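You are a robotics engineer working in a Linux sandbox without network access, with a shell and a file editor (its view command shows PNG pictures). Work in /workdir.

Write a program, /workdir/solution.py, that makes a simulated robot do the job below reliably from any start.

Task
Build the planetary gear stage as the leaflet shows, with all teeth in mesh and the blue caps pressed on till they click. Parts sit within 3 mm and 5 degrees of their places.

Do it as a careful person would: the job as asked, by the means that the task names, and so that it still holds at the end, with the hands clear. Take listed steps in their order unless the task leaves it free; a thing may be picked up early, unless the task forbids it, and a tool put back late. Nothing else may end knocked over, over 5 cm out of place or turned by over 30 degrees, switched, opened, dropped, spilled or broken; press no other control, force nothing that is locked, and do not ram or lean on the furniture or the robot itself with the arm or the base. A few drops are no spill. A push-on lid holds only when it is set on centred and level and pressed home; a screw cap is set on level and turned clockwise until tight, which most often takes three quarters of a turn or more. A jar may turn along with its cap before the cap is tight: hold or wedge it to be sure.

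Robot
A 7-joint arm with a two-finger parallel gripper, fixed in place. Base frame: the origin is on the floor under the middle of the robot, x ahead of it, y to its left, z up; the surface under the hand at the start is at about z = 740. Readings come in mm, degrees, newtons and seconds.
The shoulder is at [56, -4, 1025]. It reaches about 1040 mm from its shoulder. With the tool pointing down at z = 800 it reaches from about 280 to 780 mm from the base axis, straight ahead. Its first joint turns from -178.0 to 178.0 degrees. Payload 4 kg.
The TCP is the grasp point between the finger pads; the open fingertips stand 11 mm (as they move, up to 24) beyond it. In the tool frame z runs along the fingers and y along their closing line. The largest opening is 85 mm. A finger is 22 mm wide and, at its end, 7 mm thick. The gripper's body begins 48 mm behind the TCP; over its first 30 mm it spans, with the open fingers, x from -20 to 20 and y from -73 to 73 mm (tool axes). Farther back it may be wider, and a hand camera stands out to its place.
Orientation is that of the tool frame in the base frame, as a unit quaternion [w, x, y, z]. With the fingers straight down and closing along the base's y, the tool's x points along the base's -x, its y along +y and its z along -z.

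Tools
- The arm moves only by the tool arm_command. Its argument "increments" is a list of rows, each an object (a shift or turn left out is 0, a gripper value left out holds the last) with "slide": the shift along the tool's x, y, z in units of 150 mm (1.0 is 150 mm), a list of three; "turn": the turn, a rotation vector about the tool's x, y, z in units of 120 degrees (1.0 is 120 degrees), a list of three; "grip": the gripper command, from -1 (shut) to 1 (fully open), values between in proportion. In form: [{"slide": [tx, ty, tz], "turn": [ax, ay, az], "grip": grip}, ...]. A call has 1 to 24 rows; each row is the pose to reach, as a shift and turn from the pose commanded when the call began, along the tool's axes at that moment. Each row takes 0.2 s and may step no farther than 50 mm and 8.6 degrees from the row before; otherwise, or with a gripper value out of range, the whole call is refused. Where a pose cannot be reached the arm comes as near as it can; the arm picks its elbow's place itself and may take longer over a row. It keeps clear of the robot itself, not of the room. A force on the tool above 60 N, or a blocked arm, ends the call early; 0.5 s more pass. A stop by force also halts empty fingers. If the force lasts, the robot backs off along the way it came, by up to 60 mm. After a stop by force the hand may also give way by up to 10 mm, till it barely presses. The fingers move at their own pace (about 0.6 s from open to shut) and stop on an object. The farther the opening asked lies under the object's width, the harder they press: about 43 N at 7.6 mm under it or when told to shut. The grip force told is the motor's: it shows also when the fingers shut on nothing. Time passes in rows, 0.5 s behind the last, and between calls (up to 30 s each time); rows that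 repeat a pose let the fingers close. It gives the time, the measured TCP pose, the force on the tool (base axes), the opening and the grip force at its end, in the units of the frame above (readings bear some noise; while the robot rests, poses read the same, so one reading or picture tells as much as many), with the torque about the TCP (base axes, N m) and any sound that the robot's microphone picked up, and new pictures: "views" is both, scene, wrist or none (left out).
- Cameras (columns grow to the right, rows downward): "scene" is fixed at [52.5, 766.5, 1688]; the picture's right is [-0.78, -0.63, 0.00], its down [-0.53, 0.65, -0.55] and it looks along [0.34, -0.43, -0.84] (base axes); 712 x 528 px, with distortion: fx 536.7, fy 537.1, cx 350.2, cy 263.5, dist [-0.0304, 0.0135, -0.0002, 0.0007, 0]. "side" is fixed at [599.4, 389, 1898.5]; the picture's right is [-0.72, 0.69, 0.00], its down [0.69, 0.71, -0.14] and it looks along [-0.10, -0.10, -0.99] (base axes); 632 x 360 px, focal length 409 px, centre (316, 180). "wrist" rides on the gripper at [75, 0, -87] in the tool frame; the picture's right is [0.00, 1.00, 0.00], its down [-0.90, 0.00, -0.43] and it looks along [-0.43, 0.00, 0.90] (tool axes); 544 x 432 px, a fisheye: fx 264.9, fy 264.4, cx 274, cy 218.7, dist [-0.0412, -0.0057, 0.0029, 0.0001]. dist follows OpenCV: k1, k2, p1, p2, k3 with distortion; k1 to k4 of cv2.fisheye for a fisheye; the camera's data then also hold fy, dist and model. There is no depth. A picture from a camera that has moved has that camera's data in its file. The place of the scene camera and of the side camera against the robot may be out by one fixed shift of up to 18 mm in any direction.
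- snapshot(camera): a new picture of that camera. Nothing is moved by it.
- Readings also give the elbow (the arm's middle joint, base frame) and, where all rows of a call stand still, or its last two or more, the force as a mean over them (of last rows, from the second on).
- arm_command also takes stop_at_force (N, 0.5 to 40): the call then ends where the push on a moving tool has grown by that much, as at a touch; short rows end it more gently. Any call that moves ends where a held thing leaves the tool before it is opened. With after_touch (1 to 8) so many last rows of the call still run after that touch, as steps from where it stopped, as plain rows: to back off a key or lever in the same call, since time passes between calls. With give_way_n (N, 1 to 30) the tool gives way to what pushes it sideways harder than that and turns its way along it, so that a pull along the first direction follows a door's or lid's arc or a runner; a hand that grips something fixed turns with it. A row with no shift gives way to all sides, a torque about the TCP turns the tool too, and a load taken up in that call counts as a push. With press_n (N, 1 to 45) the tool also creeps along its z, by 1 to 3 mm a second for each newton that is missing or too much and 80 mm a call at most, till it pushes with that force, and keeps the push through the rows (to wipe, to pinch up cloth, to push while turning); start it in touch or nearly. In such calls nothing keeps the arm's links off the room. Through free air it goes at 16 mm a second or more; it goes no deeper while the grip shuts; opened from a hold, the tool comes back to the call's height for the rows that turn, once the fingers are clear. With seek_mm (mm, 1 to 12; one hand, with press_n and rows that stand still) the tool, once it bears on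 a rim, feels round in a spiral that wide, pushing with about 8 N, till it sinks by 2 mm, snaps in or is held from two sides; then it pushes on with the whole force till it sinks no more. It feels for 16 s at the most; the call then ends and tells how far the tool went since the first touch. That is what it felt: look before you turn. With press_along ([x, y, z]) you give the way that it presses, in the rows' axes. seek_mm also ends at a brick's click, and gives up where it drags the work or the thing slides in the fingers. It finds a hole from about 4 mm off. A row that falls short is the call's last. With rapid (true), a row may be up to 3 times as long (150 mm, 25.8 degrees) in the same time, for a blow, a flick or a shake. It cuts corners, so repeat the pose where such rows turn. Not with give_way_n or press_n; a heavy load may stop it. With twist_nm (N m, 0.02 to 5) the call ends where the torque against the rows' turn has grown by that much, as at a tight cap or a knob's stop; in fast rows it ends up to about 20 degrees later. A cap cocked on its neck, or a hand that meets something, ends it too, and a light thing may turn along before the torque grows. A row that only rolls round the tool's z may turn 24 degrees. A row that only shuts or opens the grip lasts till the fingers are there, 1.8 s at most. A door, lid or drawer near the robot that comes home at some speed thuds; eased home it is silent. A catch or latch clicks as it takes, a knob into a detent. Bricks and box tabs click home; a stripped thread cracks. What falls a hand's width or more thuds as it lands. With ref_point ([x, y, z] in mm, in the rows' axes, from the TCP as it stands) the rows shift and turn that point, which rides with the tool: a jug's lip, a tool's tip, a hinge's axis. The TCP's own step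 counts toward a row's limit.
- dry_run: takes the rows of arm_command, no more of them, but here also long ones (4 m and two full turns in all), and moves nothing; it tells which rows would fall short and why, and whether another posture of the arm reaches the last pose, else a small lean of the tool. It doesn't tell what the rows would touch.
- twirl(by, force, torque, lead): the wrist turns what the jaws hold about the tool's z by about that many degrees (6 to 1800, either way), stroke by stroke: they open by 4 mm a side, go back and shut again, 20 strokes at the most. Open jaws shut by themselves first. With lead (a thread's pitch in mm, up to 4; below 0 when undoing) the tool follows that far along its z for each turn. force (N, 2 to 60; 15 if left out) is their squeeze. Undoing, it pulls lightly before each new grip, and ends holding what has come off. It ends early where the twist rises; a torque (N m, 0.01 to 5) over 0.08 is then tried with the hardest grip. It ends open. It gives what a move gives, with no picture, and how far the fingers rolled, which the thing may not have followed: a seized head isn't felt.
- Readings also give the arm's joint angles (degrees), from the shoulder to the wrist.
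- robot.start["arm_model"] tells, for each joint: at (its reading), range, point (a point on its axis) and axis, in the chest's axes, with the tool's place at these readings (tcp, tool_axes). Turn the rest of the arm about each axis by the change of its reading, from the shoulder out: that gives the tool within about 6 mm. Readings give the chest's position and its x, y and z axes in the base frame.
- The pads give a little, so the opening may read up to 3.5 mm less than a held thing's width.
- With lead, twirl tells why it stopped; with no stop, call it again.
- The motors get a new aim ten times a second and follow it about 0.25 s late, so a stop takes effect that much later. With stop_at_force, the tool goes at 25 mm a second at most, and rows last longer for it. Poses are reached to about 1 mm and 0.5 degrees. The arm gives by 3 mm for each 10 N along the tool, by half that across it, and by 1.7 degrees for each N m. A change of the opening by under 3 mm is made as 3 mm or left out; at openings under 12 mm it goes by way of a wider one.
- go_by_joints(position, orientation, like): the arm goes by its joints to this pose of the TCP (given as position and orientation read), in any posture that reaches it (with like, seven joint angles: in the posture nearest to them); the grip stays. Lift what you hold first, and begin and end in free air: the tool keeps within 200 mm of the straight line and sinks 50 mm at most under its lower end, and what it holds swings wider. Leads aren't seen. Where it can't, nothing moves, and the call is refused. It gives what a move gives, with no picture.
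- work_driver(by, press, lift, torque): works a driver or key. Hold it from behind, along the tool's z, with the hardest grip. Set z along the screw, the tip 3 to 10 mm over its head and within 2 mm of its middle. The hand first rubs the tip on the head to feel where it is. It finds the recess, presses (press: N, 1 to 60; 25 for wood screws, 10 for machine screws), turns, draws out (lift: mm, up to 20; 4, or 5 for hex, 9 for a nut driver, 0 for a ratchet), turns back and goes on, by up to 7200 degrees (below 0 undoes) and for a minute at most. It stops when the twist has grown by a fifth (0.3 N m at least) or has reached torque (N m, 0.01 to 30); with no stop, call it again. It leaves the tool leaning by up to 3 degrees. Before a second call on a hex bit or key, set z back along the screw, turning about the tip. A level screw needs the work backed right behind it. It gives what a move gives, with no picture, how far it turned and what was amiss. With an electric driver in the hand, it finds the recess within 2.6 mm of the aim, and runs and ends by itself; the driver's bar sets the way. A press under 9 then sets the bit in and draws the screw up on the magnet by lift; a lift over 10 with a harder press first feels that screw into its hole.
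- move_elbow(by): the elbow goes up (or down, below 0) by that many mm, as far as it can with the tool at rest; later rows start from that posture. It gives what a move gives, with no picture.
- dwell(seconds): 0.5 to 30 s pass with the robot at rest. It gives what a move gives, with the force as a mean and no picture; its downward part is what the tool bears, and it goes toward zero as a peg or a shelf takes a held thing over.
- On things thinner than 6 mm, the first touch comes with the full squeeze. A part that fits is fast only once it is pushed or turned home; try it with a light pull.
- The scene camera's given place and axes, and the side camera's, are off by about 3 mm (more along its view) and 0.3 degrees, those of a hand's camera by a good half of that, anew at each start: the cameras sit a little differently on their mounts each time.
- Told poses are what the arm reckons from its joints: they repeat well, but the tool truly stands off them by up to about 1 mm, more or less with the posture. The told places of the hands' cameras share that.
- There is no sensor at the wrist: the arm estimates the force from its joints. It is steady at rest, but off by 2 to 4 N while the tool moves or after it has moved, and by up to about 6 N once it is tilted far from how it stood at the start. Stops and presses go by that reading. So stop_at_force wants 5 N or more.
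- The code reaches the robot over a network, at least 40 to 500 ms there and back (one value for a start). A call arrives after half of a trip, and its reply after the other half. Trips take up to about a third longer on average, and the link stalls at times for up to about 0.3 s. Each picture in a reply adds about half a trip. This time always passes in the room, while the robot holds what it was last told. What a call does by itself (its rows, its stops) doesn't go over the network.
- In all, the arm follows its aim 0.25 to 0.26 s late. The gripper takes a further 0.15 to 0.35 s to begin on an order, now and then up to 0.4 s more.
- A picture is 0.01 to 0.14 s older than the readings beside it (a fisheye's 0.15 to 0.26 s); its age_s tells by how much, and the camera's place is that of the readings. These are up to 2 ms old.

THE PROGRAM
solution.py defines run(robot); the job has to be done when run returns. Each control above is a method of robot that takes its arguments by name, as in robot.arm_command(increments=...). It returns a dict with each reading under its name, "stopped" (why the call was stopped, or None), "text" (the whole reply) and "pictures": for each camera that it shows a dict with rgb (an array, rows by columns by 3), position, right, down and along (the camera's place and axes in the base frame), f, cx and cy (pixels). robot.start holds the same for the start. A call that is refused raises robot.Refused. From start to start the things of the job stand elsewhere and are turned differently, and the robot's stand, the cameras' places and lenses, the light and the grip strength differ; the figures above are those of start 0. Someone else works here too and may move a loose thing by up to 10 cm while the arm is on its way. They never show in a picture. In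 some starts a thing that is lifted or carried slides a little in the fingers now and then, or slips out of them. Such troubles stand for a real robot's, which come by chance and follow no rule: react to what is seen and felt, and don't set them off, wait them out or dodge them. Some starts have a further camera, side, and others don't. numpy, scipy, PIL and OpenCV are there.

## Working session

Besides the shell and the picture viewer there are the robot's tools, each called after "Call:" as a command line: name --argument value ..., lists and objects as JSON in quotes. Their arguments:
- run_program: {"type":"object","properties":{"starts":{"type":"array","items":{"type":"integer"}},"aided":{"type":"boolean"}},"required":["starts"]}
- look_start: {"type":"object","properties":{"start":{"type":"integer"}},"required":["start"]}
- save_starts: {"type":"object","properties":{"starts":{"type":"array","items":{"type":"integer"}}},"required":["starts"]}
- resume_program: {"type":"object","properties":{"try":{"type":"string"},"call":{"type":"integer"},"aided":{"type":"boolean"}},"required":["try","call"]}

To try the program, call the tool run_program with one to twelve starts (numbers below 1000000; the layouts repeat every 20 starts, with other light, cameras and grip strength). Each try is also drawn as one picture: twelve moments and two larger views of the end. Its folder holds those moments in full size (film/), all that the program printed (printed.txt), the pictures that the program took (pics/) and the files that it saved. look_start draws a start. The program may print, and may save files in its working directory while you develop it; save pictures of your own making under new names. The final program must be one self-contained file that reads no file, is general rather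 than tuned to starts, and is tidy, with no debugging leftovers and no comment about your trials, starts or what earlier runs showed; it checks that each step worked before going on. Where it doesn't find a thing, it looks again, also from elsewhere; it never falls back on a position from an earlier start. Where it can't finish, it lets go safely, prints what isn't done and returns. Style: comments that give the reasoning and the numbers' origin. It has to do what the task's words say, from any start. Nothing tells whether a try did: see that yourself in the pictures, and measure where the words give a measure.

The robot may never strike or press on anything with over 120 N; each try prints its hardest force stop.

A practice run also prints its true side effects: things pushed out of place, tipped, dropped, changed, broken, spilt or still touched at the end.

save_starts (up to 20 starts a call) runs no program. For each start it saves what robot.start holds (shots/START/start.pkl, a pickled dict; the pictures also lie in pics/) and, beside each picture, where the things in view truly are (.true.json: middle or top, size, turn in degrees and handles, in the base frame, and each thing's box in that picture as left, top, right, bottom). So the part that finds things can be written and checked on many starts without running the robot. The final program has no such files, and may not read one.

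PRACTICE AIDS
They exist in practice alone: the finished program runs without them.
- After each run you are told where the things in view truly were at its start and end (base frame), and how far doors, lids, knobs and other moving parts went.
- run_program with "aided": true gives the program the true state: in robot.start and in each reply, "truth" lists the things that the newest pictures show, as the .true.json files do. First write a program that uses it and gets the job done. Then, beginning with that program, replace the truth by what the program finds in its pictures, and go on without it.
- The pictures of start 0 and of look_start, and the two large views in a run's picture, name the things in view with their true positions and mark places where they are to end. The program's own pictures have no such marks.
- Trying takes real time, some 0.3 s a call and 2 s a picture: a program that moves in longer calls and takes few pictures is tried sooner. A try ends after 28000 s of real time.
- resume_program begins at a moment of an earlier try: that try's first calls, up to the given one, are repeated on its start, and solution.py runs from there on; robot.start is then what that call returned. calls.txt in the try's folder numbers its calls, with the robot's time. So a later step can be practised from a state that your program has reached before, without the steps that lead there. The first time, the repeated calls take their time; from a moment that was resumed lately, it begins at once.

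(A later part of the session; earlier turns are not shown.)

```bash
cd /workdir && cat src/30_view.py src/40_bench.py
```

```text
# ---------------------------------------------------------------------------------------- pictures

class View:
    """One picture of the wrist camera, with the camera's and the hand's pose at that moment."""

    def __init__(self, picture, tool, opening, mount):
        self.tool, self.camera, self.opening = tool, tool @ mount, opening
        self.focus = np.array([picture["f"], picture["fy"]])
        self.middle = np.array([picture["cx"], picture["cy"]])
        self.lens = np.array(picture["dist"], float)
        self.rgb = np.asarray(picture["rgb"], np.float32)
        self.size = np.array(self.rgb.shape[1::-1])
        smooth = cv2.GaussianBlur(self.rgb, (0, 0), 0.9) + 8
        red, blue = np.log(smooth[..., 0] / smooth[..., 1]), np.log(smooth[..., 2] / smooth[..., 1])
        # The green mat is the grey card: colours are taken relative to it, which removes the cast.
        mat = (red < -0.12) & (blue < 0.12) & (red + blue < -0.18) & (smooth[..., 1] > 50)
        if mat.sum() < 500:
            mat = smooth[..., 1] > 20
        self.red, self.blue = red - np.median(red[mat]), blue - np.median(blue[mat])
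        self.balanced = self.rgb / np.median(self.rgb[mat], axis=0)
        self.slopes = {}

    def colours(self):
        """For the mat and each material, which pixels show it; "open" is all that the hand leaves free."""
        pixels = np.stack(np.meshgrid(*(np.arange(1.5, n, 4) for n in self.size)), -1)
        rays = self.rays(pixels)
        free = self.shows(self.camera.p + 300 * rays, 4) & (rays[..., 2] < -0.5)
        free = cv2.resize(free.astype(np.uint8), tuple(self.size), interpolation=cv2.INTER_NEAREST) > 0
        other = (np.abs(self.red) > 0.11) | (np.abs(self.blue) > 0.14)
        bronze = (self.red > 0.3) & (self.blue < -0.25)
        red = (self.red > 0.75) & (self.blue > -0.3)
        blue = (self.blue > 0.3) & (self.blue > self.red + 0.2)
        grey = other & ~(bronze | red | blue)
        masks = {"open": free, "mat": ~other, "steel": grey, "dark": grey, "bronze": bronze, "red": red, "blue": blue}
        return {name: (mask & free).astype(np.float32) for name, mask in masks.items()}

    def from_above(self, grid, *names):
        pixels = self.project(grid).astype(np.float32)
        return [cv2.remap(self.colours[name], pixels, None, cv2.INTER_LINEAR) for name in names]

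    def steepness(self, points):
        """Cosine of the angle from the vertical under which points are seen."""
        way = self.camera.p - points
        return way[..., 2] / np.linalg.norm(way, axis=-1)

    def bend(self, angle):
        return angle * (1 + angle ** 2 * np.polyval(self.lens[::-1], angle ** 2))

    def project(self, points):
        local = self.camera.local(points)
        off = np.maximum(np.hypot(local[..., 0], local[..., 1]), 1e-9)
        angle = np.minimum(np.arctan2(off, local[..., 2]), 1.5)
        return local[..., :2] * (self.bend(angle) / off)[..., None] * self.focus + self.middle

    def rays(self, pixels):
        flat = (pixels - self.middle) / self.focus
        off = np.maximum(np.linalg.norm(flat, axis=-1), 1e-9)
        angle = np.interp(off, self.bend(np.linspace(0, 1.5, 600)), np.linspace(0, 1.5, 600))
        local = np.concatenate([flat * (np.sin(angle) / off)[..., None], np.cos(angle)[..., None]], -1)
        return local @ self.camera.R.T

    def on_level(self, pixels, z):
        rays = self.rays(pixels)
        return self.camera.p + rays * ((z - self.camera.p[2]) / np.minimum(rays[..., 2:], -1e-3))

    def shows(self, points, margin=1.0):
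        """Which points lie in the fisheye's round picture and not behind the hand."""
        pixels = self.project(points)
        seen = ((pixels > 3) & (pixels < self.size - 4)).all(-1)
        seen &= np.linalg.norm(pixels - self.size / 2, axis=-1) < self.size[0] / 2 - 6
        eye = self.tool.local(self.camera.p)
        way = self.tool.local(points) - eye + 1e-9
        for low, high in gripper_boxes(self.opening):
            a, b = (low - margin - eye) / way, (high + margin - eye) / way
            enter, leave = np.minimum(a, b).max(-1), np.maximum(a, b).min(-1)
            seen &= ~((enter < leave) & (enter < 1) & (leave > 0))
        return seen

    def slope(self, channel, blur):
        """Gradient of a colour channel, scaled so that a clear edge gives about 1 at any blur."""
        if (channel, blur) not in self.slopes:
            image = self.balanced @ np.float32(CHANNEL_WEIGHTS[CHANNELS[channel]])
            image = cv2.GaussianBlur(image, (0, 0), blur) * (math.hypot(blur, 1.0) / 0.08)
            self.slopes[channel, blur] = np.dstack(np.gradient(image)[::-1])
        return self.slopes[channel, blur]

    def slope_at(self, pixels, channels, blur):
        """Gradients at pixels of shape (edges, samples, 2), each edge in its own channel."""
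        out = np.zeros(pixels.shape, np.float32)
        for channel in np.unique(channels):
            pick = channels == channel
            out[pick] = cv2.remap(self.slope(int(channel), blur), pixels[pick].astype(np.float32), None,
                                  cv2.INTER_LINEAR)
        return out


class Outline:
    """The edges of a part at its pose, as far as one view shows them past the hand and other parts."""

    def __init__(self, view, part, others=(), most=2000):
        rows = part.shape.edges(part.pose.local(view.camera.p), part.pose.R[2, 2])
        stride = 1 + len(rows) // most
        rows = rows[::stride]
        points = part.pose.place(rows[:, :3])
        seen = view.shows(points)
        for other in set(others) - {part}:
            seen &= ~other.hides(points, view.camera.p)
        self.view = view
        self.points, along = points[seen], rows[seen, 3:6] @ part.pose.R.T
        self.sign, self.weight, self.channel = rows[seen, 6:].T
        self.length = stride * self.weight.sum()
        self.pixels = view.project(self.points)
        along = view.project(self.points + 0.1 * along) - self.pixels
        along /= np.maximum(np.linalg.norm(along, axis=1, keepdims=True), 1e-9)
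        self.inward = np.stack([along[:, 1], -along[:, 0]], 1)
        self.per_mm = np.stack([(view.project(self.points + 0.1 * e) - self.pixels) * 10 for e in np.eye(3)], -1)

    def strength(self, offsets, blur):
        """How much each edge shows when moved by offsets (edges, samples, 2): below 0 speaks against it."""
        slope = self.view.slope_at(self.pixels[:, None] + offsets, self.channel, blur)
        across = slope[..., 0] * self.inward[:, :1] + slope[..., 1] * self.inward[:, 1:]
        aside = np.abs(slope[..., 0] * self.inward[:, 1:] - slope[..., 1] * self.inward[:, :1])
        return np.where(self.sign[:, None] == 0, np.abs(across), across * self.sign[:, None]), aside

    def agreement(self, shifts, blur):
        """Mean edge support, -1 to 1, for each of these shifts of the part (mm, base axes)."""
        rays = self.points - self.view.camera.p
        farther = 1 + rays @ shifts.T / (rays * rays).sum(1, keepdims=True)
        across, aside = self.strength(shifts @ self.per_mm.transpose(0, 2, 1) / farther[..., None], blur)
        return self.weight @ np.tanh(across - 0.5 * aside * (across > 0)) / self.weight.sum()

    def misfit(self, window):
        """Distance in pixels from each edge to the picture's edge near it, and how far to trust that."""
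        steps = np.arange(-window - 0.5, window + 0.51, 0.25)
        across, _ = self.strength(self.inward[:, None] * steps[:, None], 0.7)
        peak = (across[:, 1:-1] >= across[:, :-2]) & (across[:, 1:-1] > across[:, 2:])
        best = (np.where(peak, across[:, 1:-1], 0) * np.exp(-0.5 * (steps[1:-1] / window) ** 2)).argmax(1) + 1
        row = np.arange(len(best))
        height = across[row, best] * peak[row, best - 1]
        # The middle of the slope's hump is steadier than its highest sample.
        hump = np.maximum(across - 0.7 * height[:, None], 0) * (np.abs(steps - steps[best, None]) < 1.1)
        return hump @ steps / np.maximum(hump.sum(1), 1e-6), np.clip(1.5 * height - 0.3, 0, 1)

    def rates(self, frame):
        """Pixels by which each edge moves inward per mm along, and per degree about, the frame's axes."""
        shift = np.einsum("ni,nij->nj", self.inward, self.per_mm)
        return np.hstack([shift @ frame.R, np.radians(np.cross(self.points - frame.p, shift)) @ frame.R])


def evidence(views, parts, others=(), shifts=np.zeros((1, 3)), blur=0.7, most=200):
    """The mean edge support for each shift of the parts, and how many mm of their edges show."""
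    outlines = [Outline(view, part, [*parts, *others], most) for view in views for part in parts]
    outlines = [outline for outline in outlines if len(outline.points) >= 8]
    length = sum(outline.length for outline in outlines)
    total = sum((outline.length * outline.agreement(shifts, blur) for outline in outlines), np.zeros(len(shifts)))
    return total / max(length, 20), length


def search(view, parts, reach, turn=180.0, others=()):
    """Moves the parts as one body to the best-supported pose within reach mm and turn degrees; gives that support."""
    first, others = parts[0], set(others) - set(parts)
    pixel = np.linalg.norm(first.pose.p - view.camera.p) / view.focus[0]
    turn = min(turn, first.shape.period / 2)
    count = math.ceil(math.radians(turn) * min(first.shape.radius, 40) / max(pixel, 0.7))
    # First the place, at a few turns only; then every turn, close to that place.
    coarse = np.clip(pixel, reach / 8, reach)
    shift = np.zeros(3)
    for step, steps, turns in ((coarse, round(reach / coarse), min(count, 5)), (0.6 * coarse, 1, count)):
        line = np.arange(-steps, steps + 1) * step
        shifts = shift + [(x, y, 0.0) for x in line for y in line]
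        moves = [turning(first.pose.p, angle * first.pose.R[:, 2]) for angle in np.linspace(-turn, turn, 2 * turns + 1)]
        support = np.array([evidence([view], [part.moved(move) for part in parts], others, shifts)[0] for move in moves])
        best_move, best_shift = np.unravel_index(support.argmax(), support.shape)
        shift = shifts[best_shift]
    for part in parts:
        part.pose = Pose(shift) @ moves[best_move] @ part.pose
    return support.max()


def refine(views, parts, doubt, others=(), mount_doubt=(0,) * 6):
    """Moves the parts as one body to the least-squares fit of their edges; gives the share explained.

    doubt: how far they may be out in x, y, z (mm) and about x, y, z (degrees); 0 holds that fixed.
    mount_doubt: the same for the camera on its mount, in the camera's axes; the views are corrected.
    """
    doubt = np.maximum(np.array([*doubt, *mount_doubt], float), 1e-4)
    moved = np.zeros(12)
    for window in (5.0, 4.0, 3.0) * bool(max(mount_doubt)) + (2.5, 2.0, 1.5, 1.25, 1.0, 1.0):
        normal, pull = np.diag(doubt ** -2), -moved * doubt ** -2
        hits = total = 0.0
        pivot = Pose(parts[0].pose.p)
        for view in views:
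            for part in parts:
                outline = Outline(view, part, [*parts, *others])
                if len(outline.points) < 12:
                    continue
                gap, trust = outline.misfit(window)
                rows = np.hstack([outline.rates(pivot), -outline.rates(view.camera)])
                # Neighbouring samples share their errors, so each counts as good to a pixel only.
                weight = outline.weight * trust / (1 + (2.5 * gap / window) ** 2)
                normal += rows.T @ (rows * weight[:, None])
                pull += rows.T @ (gap * weight)
                hits += outline.weight @ ((trust > 0.3) & (np.abs(gap) < 0.8))
                total += outline.weight.sum()
        change = np.linalg.solve(normal, pull)
        moved += change
        for part in parts:
            part.pose = Pose(change[:3]) @ turning(pivot.p, change[3:6]) @ part.pose
        for view in views:
            view.camera = view.camera @ Pose(change[6:9], spin(change[9:]))
    return hits / max(total, 1e-6)


# ------------------------------------------------------------------------- finding parts in pictures

COUNTS = {"carrier": 1, "bearing": 2, "sun": 1, "bush": 4, "planet": 4, "ring": 1, "plate": 1, "cap": 4,
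          "hub": 1, "star": 1}
GRID = 2.5          # cell size of all top-down maps
# Edge support from which a part counts as there.  True ones have 0.6 or more from afar, 0.7 or more from close by.
GLIMPSED, SEEN = 0.45, 0.55


def level_grid(middle, half, z, spacing=GRID):
    line = np.arange(-half, half + 1, spacing)
    return np.stack(np.meshgrid(middle[0] + line, middle[1] + line, [z], indexing="ij"), -1)[:, :, 0]


def band_mean(image, inner, outer):
    """Mean of a top-down image over a ring of these radii (mm) round each cell."""
    line = np.arange(-math.ceil(outer / GRID), math.ceil(outer / GRID) + 1) * GRID
    radius = np.hypot(line[:, None], line)
    kernel = ((radius >= inner) & (radius <= outer)).astype(np.float32)
    return cv2.filter2D(image, -1, kernel / kernel.sum(), borderType=cv2.BORDER_CONSTANT)


def patches(view, kind):
    """Places where a patch of the part's colour and size lies on the mat, as (worth, place, view)."""
    shape = SHAPES[kind]
    grid = level_grid(view.camera.p, 1.5 * (view.camera.p[2] - BENCH_Z), BENCH_Z + shape.level)
    colour, mat, free = view.from_above(grid, shape.colour, "mat", "open")
    inside = (56, 65) if kind == "ring" else (0.4 * shape.radius, 0.85 * shape.radius)
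    outside = (shape.radius + 3, shape.radius + 9)
    seen = band_mean(free, *inside)
    core = band_mean(colour, *inside) / (seen + 1e-3)
    halo = band_mean(mat, *outside) / (band_mean(free, *outside) + 1e-3)
    fit = cv2.GaussianBlur(core + halo - 1, (0, 0), 1.0) * (seen > 0.75)
    peaks = (fit == ndimage.maximum_filter(fit, int(shape.radius / GRID) * 2 + 1)) & (fit > 0.35)
    return [(worth, raised(p, BENCH_Z), view)
            for worth, p in zip((fit * seen ** 2 * view.steepness(grid) ** 2)[peaks], grid[peaks])]


def overlap(a, b):
    return apart(a.pose.p, b.pose.p) < 0.8 * (a.shape.radius + b.shape.radius)


def detect(views):
    """The parts that the views show upright on the mat; of each kind the surest, up to its number."""
    support = {}
    for kind in sorted(COUNTS, key=lambda kind: -SHAPES[kind].radius):
        tried = []
        for _, p, view in sorted((patch for view in views for patch in patches(view, kind)), key=lambda c: -c[0]):
            guess = Part(kind, upright(p))
            # Two views of a place are enough, and none is needed where a part is sure already.
            if (sum(overlap(guess, other) for other in tried) < 2
                    and not any(support[other] > 0.78 and overlap(guess, other) for other in support)):
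                tried.append(guess)
                support[guess] = search(view, [guess], 5 + guess.shape.radius / 7)
    parts = []
    for part in sorted(support, key=support.get, reverse=True):
        if (support[part] > GLIMPSED and not any(overlap(part, other) for other in parts)
                and sum(other.kind == part.kind for other in parts) < COUNTS[part.kind]):
            parts.append(part)
    log("detect", len(views), " ".join(f"{p.kind}:{support[p]:.2f}" for p in parts))  # DEV
    return parts


def blobs(mask, grid, shape):
    """The patches of a top-down mask that are large enough for this shape, as (middle, doubt of that)."""
    labels, count = ndimage.label(ndimage.binary_closing(ndimage.binary_opening(mask, np.ones((2, 2))), iterations=3))
    least = 0.5 * shape.radius * min(shape.height, 2 * shape.radius)        # a quarter of its side view
    found = [grid[labels == label] for label in range(1, count + 1)]
    return [(cells.mean(0), min(10 + GRID * len(cells) ** 0.5 / 3, 40))
            for cells in sorted(found, key=len, reverse=True) if len(cells) * GRID ** 2 > least]


def changes(before, now, grids):
    """Where two pictures from about the same place differ; each is sampled on its own top-down grid."""
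    old, new = (cv2.remap(cv2.GaussianBlur(view.balanced, (0, 0), 0.8), view.project(grid).astype(np.float32), None,
                          cv2.INTER_LINEAR) for view, grid in zip((before, now), grids))
    slack = np.ones((3, 3))         # the pictures may be out of register by a cell
    excess = np.maximum(new - cv2.dilate(old, slack), cv2.erode(old, slack) - new).max(-1)
    excess = np.maximum(excess, np.maximum(old - cv2.dilate(new, slack), cv2.erode(new, slack) - old).max(-1))
    return (excess > 0.12) & before.shows(grids[0], 4) & now.shows(grids[1], 4)


def attitudes(shape):
    """Ways in which a part can lie, so close that its far ends differ by 4.5 mm: lists of turns about one axis."""
    step = np.clip(math.degrees(4.5 / max(shape.radius, shape.height / 2)), 6, 20)
    steepest = 48 if shape.radius > 40 else 90 if shape.reversible else 180     # wide discs cannot stand on edge
    for tilt in np.linspace(0, steepest, 1 + round(steepest / step)):
        face_on = shape.period and abs(math.cos(math.radians(tilt))) > 0.8
        turns = np.linspace(0, shape.period, 5 if face_on else 1, endpoint=False)
        for way in np.linspace(0, 360, max(1, round(360 * math.sin(math.radians(tilt)) / step)), endpoint=False):
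            yield [spin(tilt * towards(way)) @ spin([0, 0, turn]) for turn in turns]


def worth(support, length):
    """Ranks poses that show different edges: each mm counts by what it has above the support that chance gives."""
    return length * (support - 0.3)


def climb(views, part, others):
    """Shifts and turns a part, in ever smaller steps, for as long as its edges fit the pictures better."""
    shape = part.shape
    neighbours = np.array(list(itertools.product((0, -1, 1), repeat=3)))
    for index, step in enumerate((2.0, 2.0, 1.3, 1.3, 0.8)):
        angle = math.degrees(step / max(shape.radius, shape.height / 2))
        about = np.arange(0, shape.period, angle) if index == 1 else (angle, -angle) if shape.period else ()
        turns = [(0, 0, 0), (angle, 0, 0), (-angle, 0, 0), (0, angle, 0), (0, -angle, 0), *[(0, 0, a) for a in about]]
        moves = [turning(part.middle, part.pose.R @ turn) for turn in turns]
        tried = np.array([worth(*evidence(views, [part.moved(move)], others, step * neighbours, 0.7 + (step > 1) * 0.5, 120))
                          for move in moves])
        best_move, best_shift = np.unravel_index(tried.argmax(), tried.shape)
        part.pose = Pose(step * neighbours[best_shift]) @ moves[best_move] @ part.pose


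def recognise(views, kind, resting_places, room_at, others):
    """The pose of a part that may lie in any way, and its support.

    resting_places gives, for the part's body in some attitude, the places that its middle may have;
    room_at tells how far points are from anything that it could lean on.
    """
    shape, guesses = SHAPES[kind], []
    for turns in attitudes(shape):
        middles = resting_places((shape.body - shape.middle) @ turns[0].T)
        usual = np.median(middles, axis=0)
        tried = []
        for R in turns:
            part = Part(kind, Pose(usual - R @ shape.middle, R))
            fit = worth(*evidence(views, [part], (), middles - usual, 1.2, 80))
            tried.append((fit.max(), part.moved(Pose(middles[fit.argmax()] - usual))))
        guesses.append(max(tried, key=lambda guess: guess[0]))
    finalists = []
    for _, part in sorted(guesses, key=lambda guess: -guess[0]):
        if len(finalists) < 8 and not any(np.linalg.norm(part.middle - other.middle) < 5
                                          and part.pose.R[:, 2] @ other.pose.R[:, 2] > 0.9 for other in finalists):
            finalists.append(part)
    merit = {}
    for part in finalists:
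        climb(views, part, others)
        refine(views, [part], (3, 3, 3, 6, 6, 6), others)
        # A small part looks much alike in many attitudes, but it needs a prop to lean, and cannot cut through things.
        if room_at(part.body) > 3:
            part.settle()
            refine(views, [part], (3, 3, 1, 0, 0, 6), others)
        cut = max([0] + [-other.distance(part.body).min() - 1.5 for other in others if part.pose.tilt > 12])
        merit[part] = worth(*evidence(views, [part], others))[0] * math.exp(-cut / 10)
        log("    finalist", part.middle, round(part.pose.tilt), *np.hstack(evidence(views, [part], others)), cut, merit[part])  # DEV
    best = max(merit, key=merit.get)
    if shape.reversible and best.pose.tilt > 90:
        best = best.moved(turning(best.middle, 180 * best.pose.R[:, 0]))
    return best.pose, evidence(views, [best], others)[0][0]


# ---------------------------------------------------------------------------------------- the bench

class Bench:
    """What stands where: the parts, the leaflet, and clutter, which is whatever else is not bare mat."""
    LEAFLET_HALF_WIDTH, LEAFLET_HEIGHT, LEAFLET_LEAN = 210.0, 265.0, 27.0       # an A3 sheet on its stand
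    CLUTTER_HEIGHT = 16.0                                                       # that of the white block

    def __init__(self):
        self.grid = level_grid((400, 250), 900, BENCH_Z)        # all that the arm reaches ahead and to its left
        self.mat, self.seen, self.leaflet = np.zeros((3, *self.grid.shape[:2]), np.float32)
        self.clutter = np.zeros(self.grid.shape[:2], bool)
        self.parts = []

    def cell(self, points):
        cells = np.rint((points[..., :2] - self.grid[0, 0, :2]) / GRID).astype(int)
        return tuple(np.moveaxis(np.clip(cells, 0, len(self.grid) - 1), -1, 0))

    def add(self, view):
        """Steep views hide the least behind tall things, so they outvote slanting ones."""
        steep = view.steepness(self.grid)
        near = steep > 0.5
        pixels = np.clip(np.rint(view.project(self.grid[near])).astype(int), 0, view.size - 1)
        for total, image in ((self.mat, "mat"), (self.seen, "open")):
            total[near] += view.colours[image][pixels[:, 1], pixels[:, 0]] * steep[near] ** 6

    def bare(self):
        return self.mat > 0.5 * self.seen + 1e-6

    def mat_near(self, point):
        return self.bare()[apart(self.grid, point) < 100].mean()

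    def unclutter(self, part):
        self.clutter &= apart(self.grid, part.middle) > max(part.shape.radius, part.shape.height / 2 * (part.pose.tilt > 30)) + 12

    def map_obstacles(self, carrier):
        self.clutter = ~self.bare()
        for part in self.parts:
            self.unclutter(part)
        self.clutter = ndimage.binary_opening(self.clutter, np.ones((5, 5)))
        # The leaflet's foot: a straight edge as long as the sheet, with mat before it and beside it.
        sign = np.where(self.bare(), -1, self.seen > 0).astype(np.float32)
        offsets, near = level_grid((0, 0), 260, 0.0), apart(self.grid, carrier.pose.p) < 400
        feet = []
        for yaw in bearing_of(carrier.pose.p) + np.arange(-60, 61, 2):
            depth, side, _ = np.moveaxis(upright((0, 0, 0), yaw).local(offsets), -1, 0)
            sheet = (depth > 0) & (depth < 40) & (np.abs(side) < self.LEAFLET_HALF_WIDTH)
            round_it = (depth > -20) & (depth < 40) & (np.abs(side) < self.LEAFLET_HALF_WIDTH + 40) & ~sheet
            fit = cv2.filter2D(sign, -1, np.float32(sheet / sheet.sum() - round_it / round_it.sum()))[near]
            feet.append((fit.max(), upright(self.grid[near][fit.argmax()], yaw)))
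        depth, side, _ = np.moveaxis(max(feet, key=lambda foot: foot[0])[1].local(self.grid), -1, 0)
        slope = np.clip(depth / math.tan(math.radians(self.LEAFLET_LEAN)), 0, self.LEAFLET_HEIGHT)
        self.leaflet = np.float32(slope * (np.abs(side) < self.LEAFLET_HALF_WIDTH) * (depth < 200))

    def heights(self, without=None, clutter=True):
        """Map of how high things stand above the bench."""
        heights = np.maximum(self.leaflet, np.float32(self.clutter * clutter * self.CLUTTER_HEIGHT))
        for part in set(self.parts) - {without}:
            points = part.pose.place(part.shape.skin)
            np.maximum.at(heights, self.cell(points), np.float32(points[:, 2] - BENCH_Z))
        return heights

    def room_gauge(self, without=None):
        """A function for the distance (mm) from the nearest of some points to any obstacle; below 0 they are in one."""
        from_clutter = (ndimage.distance_transform_edt(~self.clutter) - ndimage.distance_transform_edt(self.clutter)) * GRID
        leaflet = cv2.dilate(self.leaflet, np.ones((5, 5)))

        def room(points):
            cells, z = self.cell(points), points[:, 2] - BENCH_Z
            least = min(np.maximum(from_clutter[cells], z - self.CLUTTER_HEIGHT).min(),
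                        np.where(leaflet[cells] > 0, (z - leaflet[cells]) / 2, np.inf).min())
            for part in set(self.parts) - {without}:
                near = points[np.linalg.norm(points - part.middle, axis=1) < part.shape.radius + part.shape.height + 60]
                least = part.distance(near).min(initial=least)
            return least
        return room

    def route(self, start, goal, obstacles, radius):
        """A smooth, short track that keeps a disc of this radius off the obstacles as far as that can be done."""
        t = np.linspace(0, 1, 61)
        ranges, bearings = zip(*((apart(p, SHOULDER), bearing_of(p)) for p in (start, goal)))
        arc = np.array([polar(np.interp(s, (0, 1), ranges), np.interp(s, (0, 1), bearings), 0) for s in t])
        waves = np.sin(np.outer((1, 2, 3), math.pi * t))
        amplitudes = np.array(list(itertools.product(*(np.arange(-n, n + 1) * 0.05 for n in (10, 5, 3)))))
        tracks = arc + (amplitudes @ waves)[..., None] * np.cross(UP, goal - start)
        gap = cv2.distanceTransform(np.uint8(~obstacles), cv2.DIST_L2, 3)[self.cell(tracks)].clip(0, 200) * GRID - radius
        out = apart(tracks, SHOULDER)
        # Any heading is in reach between 330 and 640 mm from the shoulder.
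        overreach = np.maximum(0, np.maximum(min(330, *ranges) - out, out - max(640, *ranges)))
        cost = 1 + 5 * np.exp(-np.maximum(gap, -10) / 20) + overreach
        return tracks[(cost[:, 1:] * apart(tracks[:, 1:], tracks[:, :-1])).sum(1).argmin()]

    def strays(self, view, part):
        """Patches of the part's colour that nothing known accounts for; then those in small clutter."""
        shape = part.shape
        grid = level_grid(view.camera.p, 1.1 * (view.camera.p[2] - BENCH_Z), BENCH_Z + min(shape.height / 2, 20))
        stray = view.from_above(grid, shape.colour)[0] > 0.5
        ground = view.on_level(view.project(grid), BENCH_Z)
        for other in self.parts:
            if not other.lost and (other.shape.colour == shape.colour or shape.colour in ("steel", "dark")):
                stray[stray] = ~other.hides(ground[stray], view.camera.p, margin=6)
        labels, _ = ndimage.label(self.clutter)
        large = self.clutter & (np.bincount(labels.ravel())[labels] * GRID ** 2 > 15000)    # leaflet, floor
        return [blobs(stray & ~ndimage.binary_dilation(mask, iterations=7)[self.cell(ground)], grid, shape)
                for mask in (self.clutter, large)]

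    def resting_places(self, part, place, reach, column):
        """For `recognise`: the part within reach of the place and lowered till it bears, or with its foot in the column."""
        cells = level_grid(place, reach, 0.0, 2.0).reshape(-1, 3)
        cells = cells[apart(cells, place) <= reach]
        # Things are made thinner by a cell, or a part that leans on one would come to rest on top of it.
        floors = [cv2.erode(self.heights(part, clutter), np.ones((3, 3))) for clutter in (False, True)]

        def places(body):
            under = self.cell(cells[:, None] + body)
            middles = [cells + np.outer((floor[under] - body[:, 2]).max(1) + BENCH_Z, UP) for floor in floors]
            return np.unique(np.vstack([*middles, column + part.shape.middle]), axis=0)
        return places
```

```bash
cd /workdir && cat src/50_scout.py src/60_hand.py
```

```text
# ----------------------------------------------------------------------------- moving and searching

class Scout:
    """Moves the hand over the bench and finds things with its camera."""
    LOOK_Z = BENCH_Z + 228      # camera height of overhead looks: the fingertips then clear the finished stage

    def __init__(self, robot):
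        self.arm, self.bench = Arm(robot), Bench()
        told = robot.start["pictures"]["wrist"]
        axes = Rotation.from_matrix(np.stack([told["right"], told["down"], told["along"]], 1)).as_matrix()
        self.mount = self.arm.tool.inverse() @ Pose(told["position"], axes)
        self.stack = []                     # the carrier and what sits on it, in the order of fitting
        self.held = self.in_hand = None     # the part in the fingers and its pose in the tool frame
        self.last_sight = None              # the newest overhead view of the sound stack, and the carrier's pose in it

    @property
    def carrier(self):
        return self.stack[0]

    def view(self):
        return View(self.arm.reply["pictures"]["wrist"], self.arm.tool, self.arm.opening, self.mount)

    def body(self, opening):
        points = hand_points(round(opening))
        return np.vstack([points, self.in_hand.place(self.held.shape.body)]) if self.held else points

    def travel(self, p, heading, lean, opening=None, look=False):
        """Up, across, and down to this pose or to the lowest safe one above it.

        A part is carried low and over bare mat, so that it comes to no harm and hits nothing should it fall.
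        """
        arm, bench = self.arm, self.bench
        heights = bench.heights()
        track = bench.route(arm.aim.p, p, heights > (5 if self.held else 90), self.held.shape.radius if self.held else 70)
        heading = heading_at(p, heading)
        way = np.r_[0, np.cumsum(apart(track[1:], track[:-1]) + 1e-6)]
        count = math.ceil(max(way[-1] / 40, math.hypot(heading - arm.heading, lean - arm.lean) / 7))
        share = np.linspace(0, 1, 3 * count + 1)
        places = np.stack([np.interp(share, way / way[-1], axis) for axis in track.T], 1)
        places[:, 2] = np.interp(share, (0, 1), (arm.aim.p[2], p[2]))
        headings = np.interp(share, (0, 1), (arm.heading - bearing_of(arm.aim.p), heading - bearing_of(p)))
        headings += [bearing_of(place) for place in places]
        leans = np.interp(share, (0, 1), (arm.lean, lean))
        # 12 mm over what is known, and more with a part, which may sink or tip in the fingers;
        # also over any loose part, wherever someone may have put it since.
        clearance = 12 + (self.held.shape.radius / 3 if self.held else 0)
        lowest = max([50, *(part.shape.height + 15 for part in set(bench.parts) - set(self.stack))])
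        floor = BENCH_Z + np.maximum(cv2.dilate(heights, np.ones((9, 9))) + clearance, lowest)
        body = np.vstack([self.body(width) for width in {arm.opening, opening or arm.opening}])
        for k, place in enumerate(places):
            for change in sorted(range(-45, 46, 3), key=abs) + [0]:         # the least change of lean that is in reach
                if k == 0 or reachable(raised(place, max(place[2], BENCH_Z + 110)), headings[k], leans[k] + change):
                    break
            leans[k] += change
            points = body @ hand_axes(headings[k], leans[k]).T
            place[2] = max(place[2], (floor[bench.cell(points + place)] - points[:, 2]).max())
        end = places[-1].copy()
        places[:, 2] = ndimage.maximum_filter1d(places[:, 2], 5)
        stops = [*zip(places[::3], headings[::3], leans[::3]), (end, headings[-1], leans[-1])]
        if self.held is None and opening is not None and stops[0][0][2] > arm.aim.p[2] + 1:
            arm.go(stops[0])        # the fingers move only once they are clear of things
        arm.go(*stops, opening=opening, look=look)

    def regain_posture(self):
        """Back to the posture for which `reachable` holds."""
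        arm = self.arm
        if self.stack and arm.contorted():
            log("  POSTURE", arm.reply["joint angles"])  # DEV
            with contextlib.suppress(Mishap):
                self.travel(parking_place(bearing_of(arm.tool.p)), arm.heading, 0)
            if arm.tool.p[2] > BENCH_Z + 190:       # a move by joints may sink by 50 mm
                arm.raise_elbow()

    def look_from(self, eye, opening=None):
        """A picture with the camera at this place, or as near to it as the arm reaches."""
        heading = bearing_of(eye)
        eye = polar(np.clip(apart(eye, SHOULDER), 315, 820), heading, eye[2])
        stops = [(eye - hand_axes(heading, lean) @ self.mount.p, heading, lean) for lean in range(0, 46, 3)]
        self.travel(*next((stop for stop in stops if reachable(*stop)), stops[-1]), opening=opening, look=True)
        return self.view()

    def tour(self, z):
        """Overlapping pictures of the whole mat, always going on to the nearest station that lies over it."""
        stations = {(distance, bearing, lean) for distance, lean in ((430, 8), (620, 14)) for bearing in range(-60, 121, 26)}
        choice = stations
        while choice:
            distance, bearing, lean = min(choice, key=lambda s: apart(polar(s[0], s[1], z), self.arm.tool.p))
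            stations = stations - {(distance, bearing, lean)}
            self.travel(polar(distance, bearing, z), bearing, lean, opening=85, look=True)
            yield self.view()
            choice = [s for s in stations if self.bench.mat_near(polar(s[0] + 60, s[1], z)) > 0.25]

    def survey(self):
        """Maps the bench.  The hand passes above all parts and before the leaflet, which stands beyond them."""
        arm, bench, views = self.arm, self.bench, []
        arm.raise_elbow()
        for z in (955, 925):
            for view in self.tour(z):
                bench.add(view)
                views.append(view)
            parts = detect(views)
            if len(parts) == sum(COUNTS.values()):
                break
        bench.parts = parts
        self.stack = [part for part in parts if part.kind == "carrier"]
        if not self.stack:
            raise GiveUp("the carrier is not to be seen")
        bench.map_obstacles(self.carrier)

    def calibrate(self):
        """Measures how the camera sits on the hand, from pictures of the carrier at three headings and two heights."""
        self.find_carrier()
        views, places, p = [], [], self.carrier.pose.p
        for z, turn in ((935, 0), (935, 130), (845, 130), (845, 0), (845, -130), (935, -130)):
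            self.travel(raised(p, z), bearing_of(p) + turn, 0, look=True)
            views.append(self.view())
            search(views[-1], self.stack, 10, 6)
            places.append(self.carrier.pose.p[:2])
        # A sideways error of the mount turns with the hand and makes the carrier seem to go round a circle.
        rows = np.vstack([np.hstack([np.eye(2), -view.tool.R[:2, :2]]) for view in views])
        x, y, *error = np.linalg.lstsq(rows, np.ravel(places), rcond=None)[0]
        self.carrier.pose.p[:2] = x, y
        for view in views:
            view.camera = view.tool @ Pose([*error, 0]) @ self.mount
        share = refine(views, self.stack, (5, 5, 1, 0, 0, 5), mount_doubt=(2, 2, 2, 0.3, 0.3, 0.3))
        mount = views[0].tool.inverse() @ views[0].camera
        log("calib", share, np.array(error), mount.p, spin_of(self.mount.R.T @ mount.R), self.carrier.pose.p, self.carrier.pose.yaw)  # DEV
        [keep(view, "calib", self.stack) for view in views]  # DEV
        if share < 0.6:
            raise Mishap("the pictures of the carrier do not agree")
        self.mount = mount

    def see_stack(self, view, others=()):
        """Brings the stack into line with this picture; tells whether it shows there."""
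        before = self.carrier.pose  # DEV
        share = refine([view], self.stack, (2, 2, 0, 0, 0, 0.15), others)
        if share < 0.4:         # pushed by more than the 2.5 mm that the fit takes in
            search(view, self.stack, 8, 8, others)
            share = refine([view], self.stack, (2, 2, 0, 0, 0, 1), others)
        log("  stack", self.carrier.pose.p - before.p, wrap(self.carrier.pose.yaw - before.yaw), share)  # DEV
        return share > 0.35     # the true pose explains half of the edges or more, a wrong one a fifth

    def find_carrier(self):
        """Looks for the carrier from high above where it was, then all over the mat, and moves the stack there."""
        first = [self.look_from(raised(self.carrier.pose.p, self.LOOK_Z + 70))]
        for view in itertools.chain(first, self.tour(955)):
            for _, p, _ in sorted(patches(view, "carrier"), key=lambda patch: apart(patch[1], self.carrier.pose.p)):
                move = Pose(raised(p - self.carrier.pose.p, 0))
                stack = [part.moved(move) for part in self.stack]
                support = search(view, stack, 12)
                log("  carrier", stack[0].pose.p - self.carrier.pose.p, support)  # DEV
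                if support > 0.45:
                    for part, seen in zip(self.stack, stack):
                        part.pose = seen.pose
                    return
        raise GiveUp("the carrier is gone")

    def overlook(self):
        """An overhead picture of the stack, wherever that stands by now."""
        for _ in range(3):
            view = self.look_from(raised(self.carrier.pose.p, self.LOOK_Z))
            if self.see_stack(view):
                return view
            self.find_carrier()
        raise Mishap("the stack does not look as it should")

    def changed_places(self, shape):
        """Where the stack looks different from when it was last in order."""
        before, pose = self.last_sight
        view = self.overlook()
        cells = level_grid((0, 0), 110, 45.0, GRID / 2)
        changed = changes(before, view, (pose.place(cells), self.carrier.pose.place(cells)))
        keep(view, "changes", self.stack, extra=dict(changed=changed, before=(pose.p, pose.R)))  # DEV
        changed = cv2.blur(np.float32(changed), (3, 3))[::2, ::2] > 0.3
        return blobs(changed, self.carrier.pose.place(cells[::2, ::2]), shape)[:3]

    def likely_places(self, part):
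        """Places, each with its doubt, where a lost part may be: near its last place first, then anywhere."""
        last = part.pose.p
        nearest_first = lambda places: sorted(places, key=lambda place: apart(place[0], last))
        view = self.look_from(raised(last, self.LOOK_Z + 70), opening=85)
        keep(view, "wide", [p for p in self.bench.parts if not p.lost], extra=dict(kind=part.kind, last=last))  # DEV
        clear, cluttered = self.bench.strays(view, part)
        yield from nearest_first(clear)
        if apart(last, self.carrier.pose.p) < 220:      # as far as a part bounces and rolls
            yield from self.changed_places(part.shape)
        yield last, 20
        yield from nearest_first(cluttered)
        for view in self.tour(955):
            for places in self.bench.strays(view, part):
                yield from nearest_first(places)

    def find(self, part, column):
        """Searches for a lost part, however it lies.  column: where its foot is if it fell onto its pin or seat."""
        tried = []
        for place, reach in self.likely_places(part):
            if any(apart(place, other) < 12 for other in tried):
                continue
            tried.append(place)
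            # Four close pictures; the fingertips, 100 mm under the camera, stay above the part.
            part.pose = upright(raised(place, BENCH_Z))
            under = self.bench.heights(part)[apart(self.bench.grid, place) < part.shape.radius + 20].max()
            eye = raised(place, BENCH_Z + under + part.shape.height + 130)
            views = [self.look_from(eye + (eye[2] - BENCH_Z) * slant * towards(bearing_of(place) + way), opening=85)
                     for slant, way in ((0, 0), (0.4, 0), (0.45, 100), (0.45, -100))]
            others = [other for other in self.bench.parts if not other.lost and apart(other.pose.p, place) < 150]
            places = self.bench.resting_places(part, place, reach, column[apart(column, place) < reach + 10])
            [keep(view, "find", [part], others, extra=dict(place=place, reach=reach, column=column, truth=truth(self.arm), clutter=np.packbits(self.bench.clutter))) for view in views]  # DEV
            part.pose, support = recognise(views, part.kind, places, self.bench.room_gauge(part), others)
            log("  FIND", part.kind, place, reach, "->", part.middle, round(part.pose.tilt), support, nearest_truth(self.arm, part))  # DEV
            # Lying steel shows few edges and gets 0.4 or more; a part that is not there, 0.25 at the most.
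            if support > 0.36 and not any(other.kind == part.kind and np.linalg.norm(other.middle - part.middle) < 8
                                          for other in others):
                part.lost = False
                if part.pose.tilt < 8 and abs(part.pose.p[2] - self.carrier.pose.p[2]) < 3:
                    part.pose = upright(raised(part.middle, self.carrier.pose.p[2]), part.pose.yaw)
                return
        raise GiveUp(f"a {part.kind} is not to be found")


# ---------------------------------------------------------------------------- taking and setting down

# width: of the part between the pads.  station: where along its axis the fingertips end.  aside: how far
# from that axis.  phase: the hand's heading against the part's own, where that matters.
Grip = collections.namedtuple("Grip", "width station aside phase", defaults=(0.0, None))
# side: of the axis, for a grip that is aside.  shift: of the pads along their width, off the part's middle.
Grasp = collections.namedtuple("Grasp", "grip heading lean side shift", defaults=(0.0,))

# For fitting, the fingertips end just above whatever surrounds the seated part.  The ring is wider than the
# jaws and is held by its wall; its 5 N pry the pads apart unless they cover all of the wall's height.
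FIT_GRIPS = {"bearing": Grip(35, 5), "sun": Grip(15, 52), "bush": Grip(16, 14), "planet": Grip(26, 15.5),
             "ring": Grip(14, 1, aside=59), "plate": Grip(44, 8, phase=45), "cap": Grip(18, 3.5),
             "hub": Grip(40, 6), "star": Grip(40, 4, phase=90)}
# For moving a part on the bench they reach as low as they can, and round the middle of one that lies.
LOW_GRIPS = {**FIT_GRIPS, "bearing": Grip(35, 1.5), "sun": Grip(15, 45), "bush": Grip(16, 8), "planet": Grip(44, 2),
             "plate": Grip(44, 8), "cap": Grip(18, 1.5), "hub": Grip(40, 3), "star": Grip(40, 1.5, phase=90)}
SIDE_GRIPS = {**FIT_GRIPS, "bearing": Grip(35, 5.5), "sun": Grip(15, 48), "bush": Grip(16, 17), "planet": Grip(44, 7),
              "hub": Grip(40, 8), "star": Grip(38, 6)}
SPARE = 5.0                 # each finger's distance from a part that it goes past
LEANS = (-50, 60)           # between these only a fingertip's corner can touch the bench (tried by touch)


def grasp_point(part, pose, grasp):
    """Where the TCP is when the hand has the part in this grasp."""
    grip, R = grasp.grip, hand_axes(grasp.heading, grasp.lean)
    if pose.tilt > 135:
        pose = turning(pose.place(part.shape.middle), 180 * pose.R[:, 0]) @ pose
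    axis = pose.R[:, 2]
    aside = np.cross(axis, np.cross(R[:, 1], axis))
    tips = pose.p + grip.station * axis + grasp.side * grip.aside * aside + grasp.shift * R[:, 0]
    if pose.tilt < 45:
        # A slanting pad, 22 mm wide, covers most of the part with its lower corner at the station.
        slant = R[:, 0] @ axis
        tips += 11 * (slant * R[:, 0] + abs(slant) * (1 - abs(slant)) * axis)
    tips[2] = max(tips[2], BENCH_Z + 1 + 11 * abs(R[2, 0]))
    return tips - tip_length(grip.width) * R[:, 2]


def resting_lean(axis, lean):
    """The lean at which a part with this axis (tool frame) is set down, and whether it then stands.

    The wrist can turn a part by a quarter turn or so at a time: one that is upside down is laid on its side.
    """
    standing = math.degrees(math.atan2(axis[0], -axis[2]))
    for choice in (standing, wrap(standing + 90), wrap(standing - 90)):
        if LEANS[0] - 2 <= choice <= LEANS[1] + 2:
            return choice, choice == standing
    return lean, False


class Handler(Scout):
    """Takes parts and sets them down."""

    def __init__(self, robot):
        super().__init__(robot)
        self.failed_grasps = []         # the tool's poses

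    def stands(self, part):
        return part.pose.tilt < 1 and abs(part.pose.p[2] - self.carrier.pose.p[2]) < 3

    def span(self, part, grip):
        """The opening with which the fingers go round a part."""
        return (2 * part.shape.radius if part.pose.tilt > 135 else grip.width) + 2 * SPARE

    def grasps(self, part, grips, leans, shifts):
        """All grasps of these kinds in which the pads close square to the part's axis."""
        pose, axis = part.pose, part.pose.R[:, 2]
        for grip in grips:
            headings = np.arange(0, 360, 10) + (bearing_of(pose.p) if self.stands(part) else direction_of(axis))
            if grip.phase is not None and self.stands(part):
                headings = pose.yaw + grip.phase + np.arange(0, 359, part.shape.period)
            # On a boss close above a wider disc the pads cannot lie along the axis.
            on_boss = grip.width < 2 * part.shape.radius - 3 and grip.station < part.shape.level + 3
            for heading, lean in itertools.product(headings, leans):
                slant, askew, _ = np.abs(axis @ hand_axes(heading, lean))
                if askew < 0.15 and (slant < 0.7 or not on_boss):
                    for side, shift in itertools.product((1, -1) if grip.aside else (1,), shifts):
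                        yield Grasp(grip, heading_at(pose.p, heading), lean, side, shift)

    def best_grasp(self, part, grips, leans, shifts, limit):
        """The grasp in reach that costs least, or None if all cost more than the limit.

        Costs are counted in mm of missing room round the hand: turning and leaning cost little, a grasp
        that has failed, or from which the part cannot be stood up, much, and touching something most.
        """
        options = []
        for grasp in self.grasps(part, grips, leans, shifts):
            _, heading, lean, _, shift = grasp
            tool = Pose(grasp_point(part, part.pose, grasp), hand_axes(heading, lean))
            if reachable(tool.p, heading, lean) and reachable(tool.p + UP * 70, heading, lean):
                axis = part.pose.R[:, 2] @ tool.R
                final, stands = resting_lean(axis, lean)
                failures = sum(np.linalg.norm(tool.p - other.p) < 5 and np.abs(np.diag(tool.R.T @ other.R)).min() > 0.9
                               for other in self.failed_grasps)
                cost = (abs(heading - bearing_of(tool.p)) / 60 + (abs(lean) + 2 * abs(final)) / 15 + abs(shift)
                        + (lean ** 2 + final ** 2) / 1000 + 20 * abs(axis[1]) + 15 * failures
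                        + 30 * (not stands) + 20 * (part.pose.tilt > 135 and final == lean))
                options.append((cost, grasp, tool))
        room_at, best = self.bench.room_gauge(part), None
        for cost, grasp, tool in sorted(options, key=lambda option: option[0]):
            if cost < limit:
                room = room_at(tool.place(hand_points(round(self.span(part, grasp.grip)))))
                cost += max(0, 12 - room) + 20 * max(0, 1 - room)
                if cost < limit:
                    best, limit = grasp, cost
                    note = room  # DEV
        best and log("  grasp", part.kind, f"range {apart(part.pose.p, SHOULDER):.0f} tilt {part.pose.tilt:.0f} room {note:.1f} turn {best.heading - bearing_of(part.pose.p):.0f} lean {best.lean} shift {best.shift}", best.grip[:2])  # DEV
        return best

    def see_standing(self, part, views, reach, turn):
        """Measures a part that is thought to stand on the mat."""
        seen = Part(part.kind, upright(raised(part.pose.p, self.carrier.pose.p[2]), part.pose.yaw))
        others = [other for other in self.bench.parts if other is not part and apart(other.pose.p, part.pose.p) < 120]
        support = search(views[-1], [seen], reach, turn, others)
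        share = refine(views, [seen], (3, 3, 0.8 * (len(views) > 1), 0, 0, 5), others)
        log("  see", seen.pose.p - part.pose.p, wrap(seen.pose.yaw - part.pose.yaw), support, share)  # DEV
        keep(views[-1], "pick", [seen])  # DEV
        if support < SEEN:
            part.lost = True
            raise Mishap(f"the {part.kind} is not where it was")
        part.pose = seen.pose

    def take(self, part, *choices):
        """Closes the fingers on a part; tells whether there is a grasp for it among these choices."""
        arm, grasp, standing = self.arm, self.best_grasp(part, *choices), self.stands(part)
        if grasp and standing:
            views = [self.look_from(raised(part.pose.p, self.LOOK_Z), opening=self.span(part, grasp.grip))]
            self.see_standing(part, views, 7, 180)
            grasp = self.best_grasp(part, *choices)
        if grasp is None:
            return False
        stop = lambda up=0.0: (grasp_point(part, part.pose, grasp) + UP * up, grasp.heading, grasp.lean)
        self.failed_grasps.append(Pose(stop()[0], hand_axes(grasp.heading, grasp.lean)))      # until it holds
        self.travel(*stop(), opening=self.span(part, grasp.grip))
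        if standing:
            arm.go(stop(part.shape.height - grasp.grip.station + 8), look=True)
            self.see_standing(part, views + [self.view()], 2.5, 4)
        blocked = arm.feel(stop(), 8) and arm.feel(stop(), 8) and arm.tool.p[2] > stop()[0][2] + 2.5
        if not blocked:
            arm.stay(opening=0)
        # The opening reads up to 3.5 mm under the width; a part that lies askew may offer another width.
        slack = 2.5 if standing and grasp.grip.phase is None else 7
        if blocked or not grasp.grip.width - slack - 1.5 < arm.opening < grasp.grip.width + slack:
            arm.stay(opening=self.span(part, grasp.grip))
            part.lost = not standing
            raise Mishap(f"the fingers did not get the {part.kind}")
        self.failed_grasps.pop()
        self.held, self.in_hand = part, arm.tool.inverse() @ part.pose
        arm.held_width, arm.sounds = arm.opening, ""
        arm.pace = 0.5 if grasp.grip.aside else 1.0     # what is held at one side must not be jerked
        self.bench.parts.remove(part)
        # The pads have centred the part and set it square.
        axis = self.in_hand.R[:, 2]
        self.in_hand = turning(self.in_hand.p, np.degrees(np.cross(axis, axis * [1, 0, 1]))) @ self.in_hand
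        log("  in hand", self.in_hand.p, arm.opening, arm.reply["gripper_force"])  # DEV
        self.in_hand.p[1] = -grasp.side * grasp.grip.aside
        return True

    def let_go(self, spare=SPARE):
        """Opens the fingers; the part is then taken to be where they had it."""
        arm, part = self.arm, self.held
        part.pose = arm.tool @ self.in_hand
        self.bench.parts.append(part)
        self.held = arm.held_width = None
        arm.stay(opening=min(85, arm.opening + 1 + 2 * spare))
        arm.back_off()

    def carry_point(self, p, heading, lean):
        """Where the TCP is when the held part's foot is at p."""
        return p - hand_axes(heading, lean) @ self.in_hand.p

    def free_spot(self, lean, stands):
        """The stop at which the held part rests on open mat nearby, where the hand can take it again in any way."""
        arm, part, room_at = self.arm, self.held, self.bench.room_gauge()
        body, options = self.body(arm.opening + 2 * SPARE), []
        wanted = part.shape.radius + 45 if stands else max(part.shape.radius, part.shape.height / 2) + 75
        for distance, bearing in itertools.product(range(400, 641, 20), np.arange(-60, 121, 2.5)):
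            spot = polar(distance, bearing, self.carrier.pose.p[2])
            cost = max(0, wanted - room_at(spot[None])) + apart(spot, arm.tool.p) / 25
            # A part that still lies is laid across the line from the robot: the hand leans best in that way.
            options += [(cost + abs(bearing + turn - arm.heading) / 100, spot, bearing + turn)
                        for turn in ((0, 90, -90) if stands else (90, -90))]
        for _, spot, heading in sorted(options, key=lambda option: option[0]):
            R = hand_axes(heading, lean)
            points = self.in_hand.place(part.shape.body) @ R.T
            p = spot - raised(R @ self.in_hand.place(part.shape.middle), points[:, 2].min())
            # Such a part is taken next from the side of its top, at a lean of 45 degrees.
            again = 0 if stands else -45 * np.sign(towards(heading) @ R @ self.in_hand.R[:, 2])
            if all(reachable(p + UP * up, heading, angle) and room_at(body @ hand_axes(heading, angle).T + p) > 10
                   for angle in (lean, again) for up in (0, 70)):
                return p, heading, lean
        raise GiveUp("there is no room on the mat")

    def set_down(self):
        """Puts the held part on the mat, upright if the wrist can turn it so."""
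        arm, part = self.arm, self.held
        if apart(arm.tool.p, self.carrier.pose.p) < 130:
            # It may be threaded on a pin, and caught there: then it is left, and not dragged up with the carrier.
            clear = arm.here(max(3, BENCH_Z + 100 - (arm.tool @ self.in_hand).place(part.shape.body)[:, 2].min()))
            if arm.feel(clear, 15) and arm.feel(clear, 10):
                self.let_go(2)
                part.lost = True
                raise Mishap(f"the {part.kind} is caught")
        lean, stands = resting_lean(self.in_hand.R[:, 2], arm.lean)
        p, heading, lean = self.free_spot(lean, stands)
        log("  SET DOWN", part.kind, p, f"turn {heading - bearing_of(p):.0f} lean {lean:.0f}", stands)  # DEV
        self.travel(p, heading, lean)
        for _ in range(2):      # a stop well above the mat may be no more than the force reading's drift
            if not arm.feel((p - UP * 4, arm.heading, lean), 6) or arm.tool.p[2] < p[2] + 3:
                break
        self.let_go()
        part.pose = upright(raised(part.pose.p if stands else part.middle, self.carrier.pose.p[2]), part.pose.yaw)
        part.lost = not stands

    def fetch(self, part):
        """Brings a part that is too far out, lies, or fell onto something, to stand on open mat."""
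        tables = (SIDE_GRIPS,) if 45 <= part.pose.tilt <= 135 else (LOW_GRIPS,) if self.stands(part) else (LOW_GRIPS, FIT_GRIPS)
        leans = range(0, 44, 3) if self.stands(part) else range(LEANS[0], LEANS[1] + 1, 5)
        if not self.take(part, {table[part.kind] for table in tables}, leans, (0, 6, -6), math.inf):
            raise GiveUp(f"a {part.kind} lies out of reach")
        self.set_down()

    def recover(self):
        """Brings arm and hand into order: notes where a part left the fingers, or sets down what they still hold."""
        arm, part = self.arm, self.held
        arm.straighten()
        if part:
            arm.held_width = None
            arm.stay(4, opening=0)
            if arm.opening > 5:
                arm.held_width = arm.opening
            else:
                place = raised((arm.tool @ self.in_hand).p, BENCH_Z)
                part.pose, part.lost = upright(place + UP * self.bench.heights()[self.bench.cell(place)]), True
                self.bench.parts.append(part)
                self.held = None
        self.regain_posture()
        if self.held:
            self.set_down()
```

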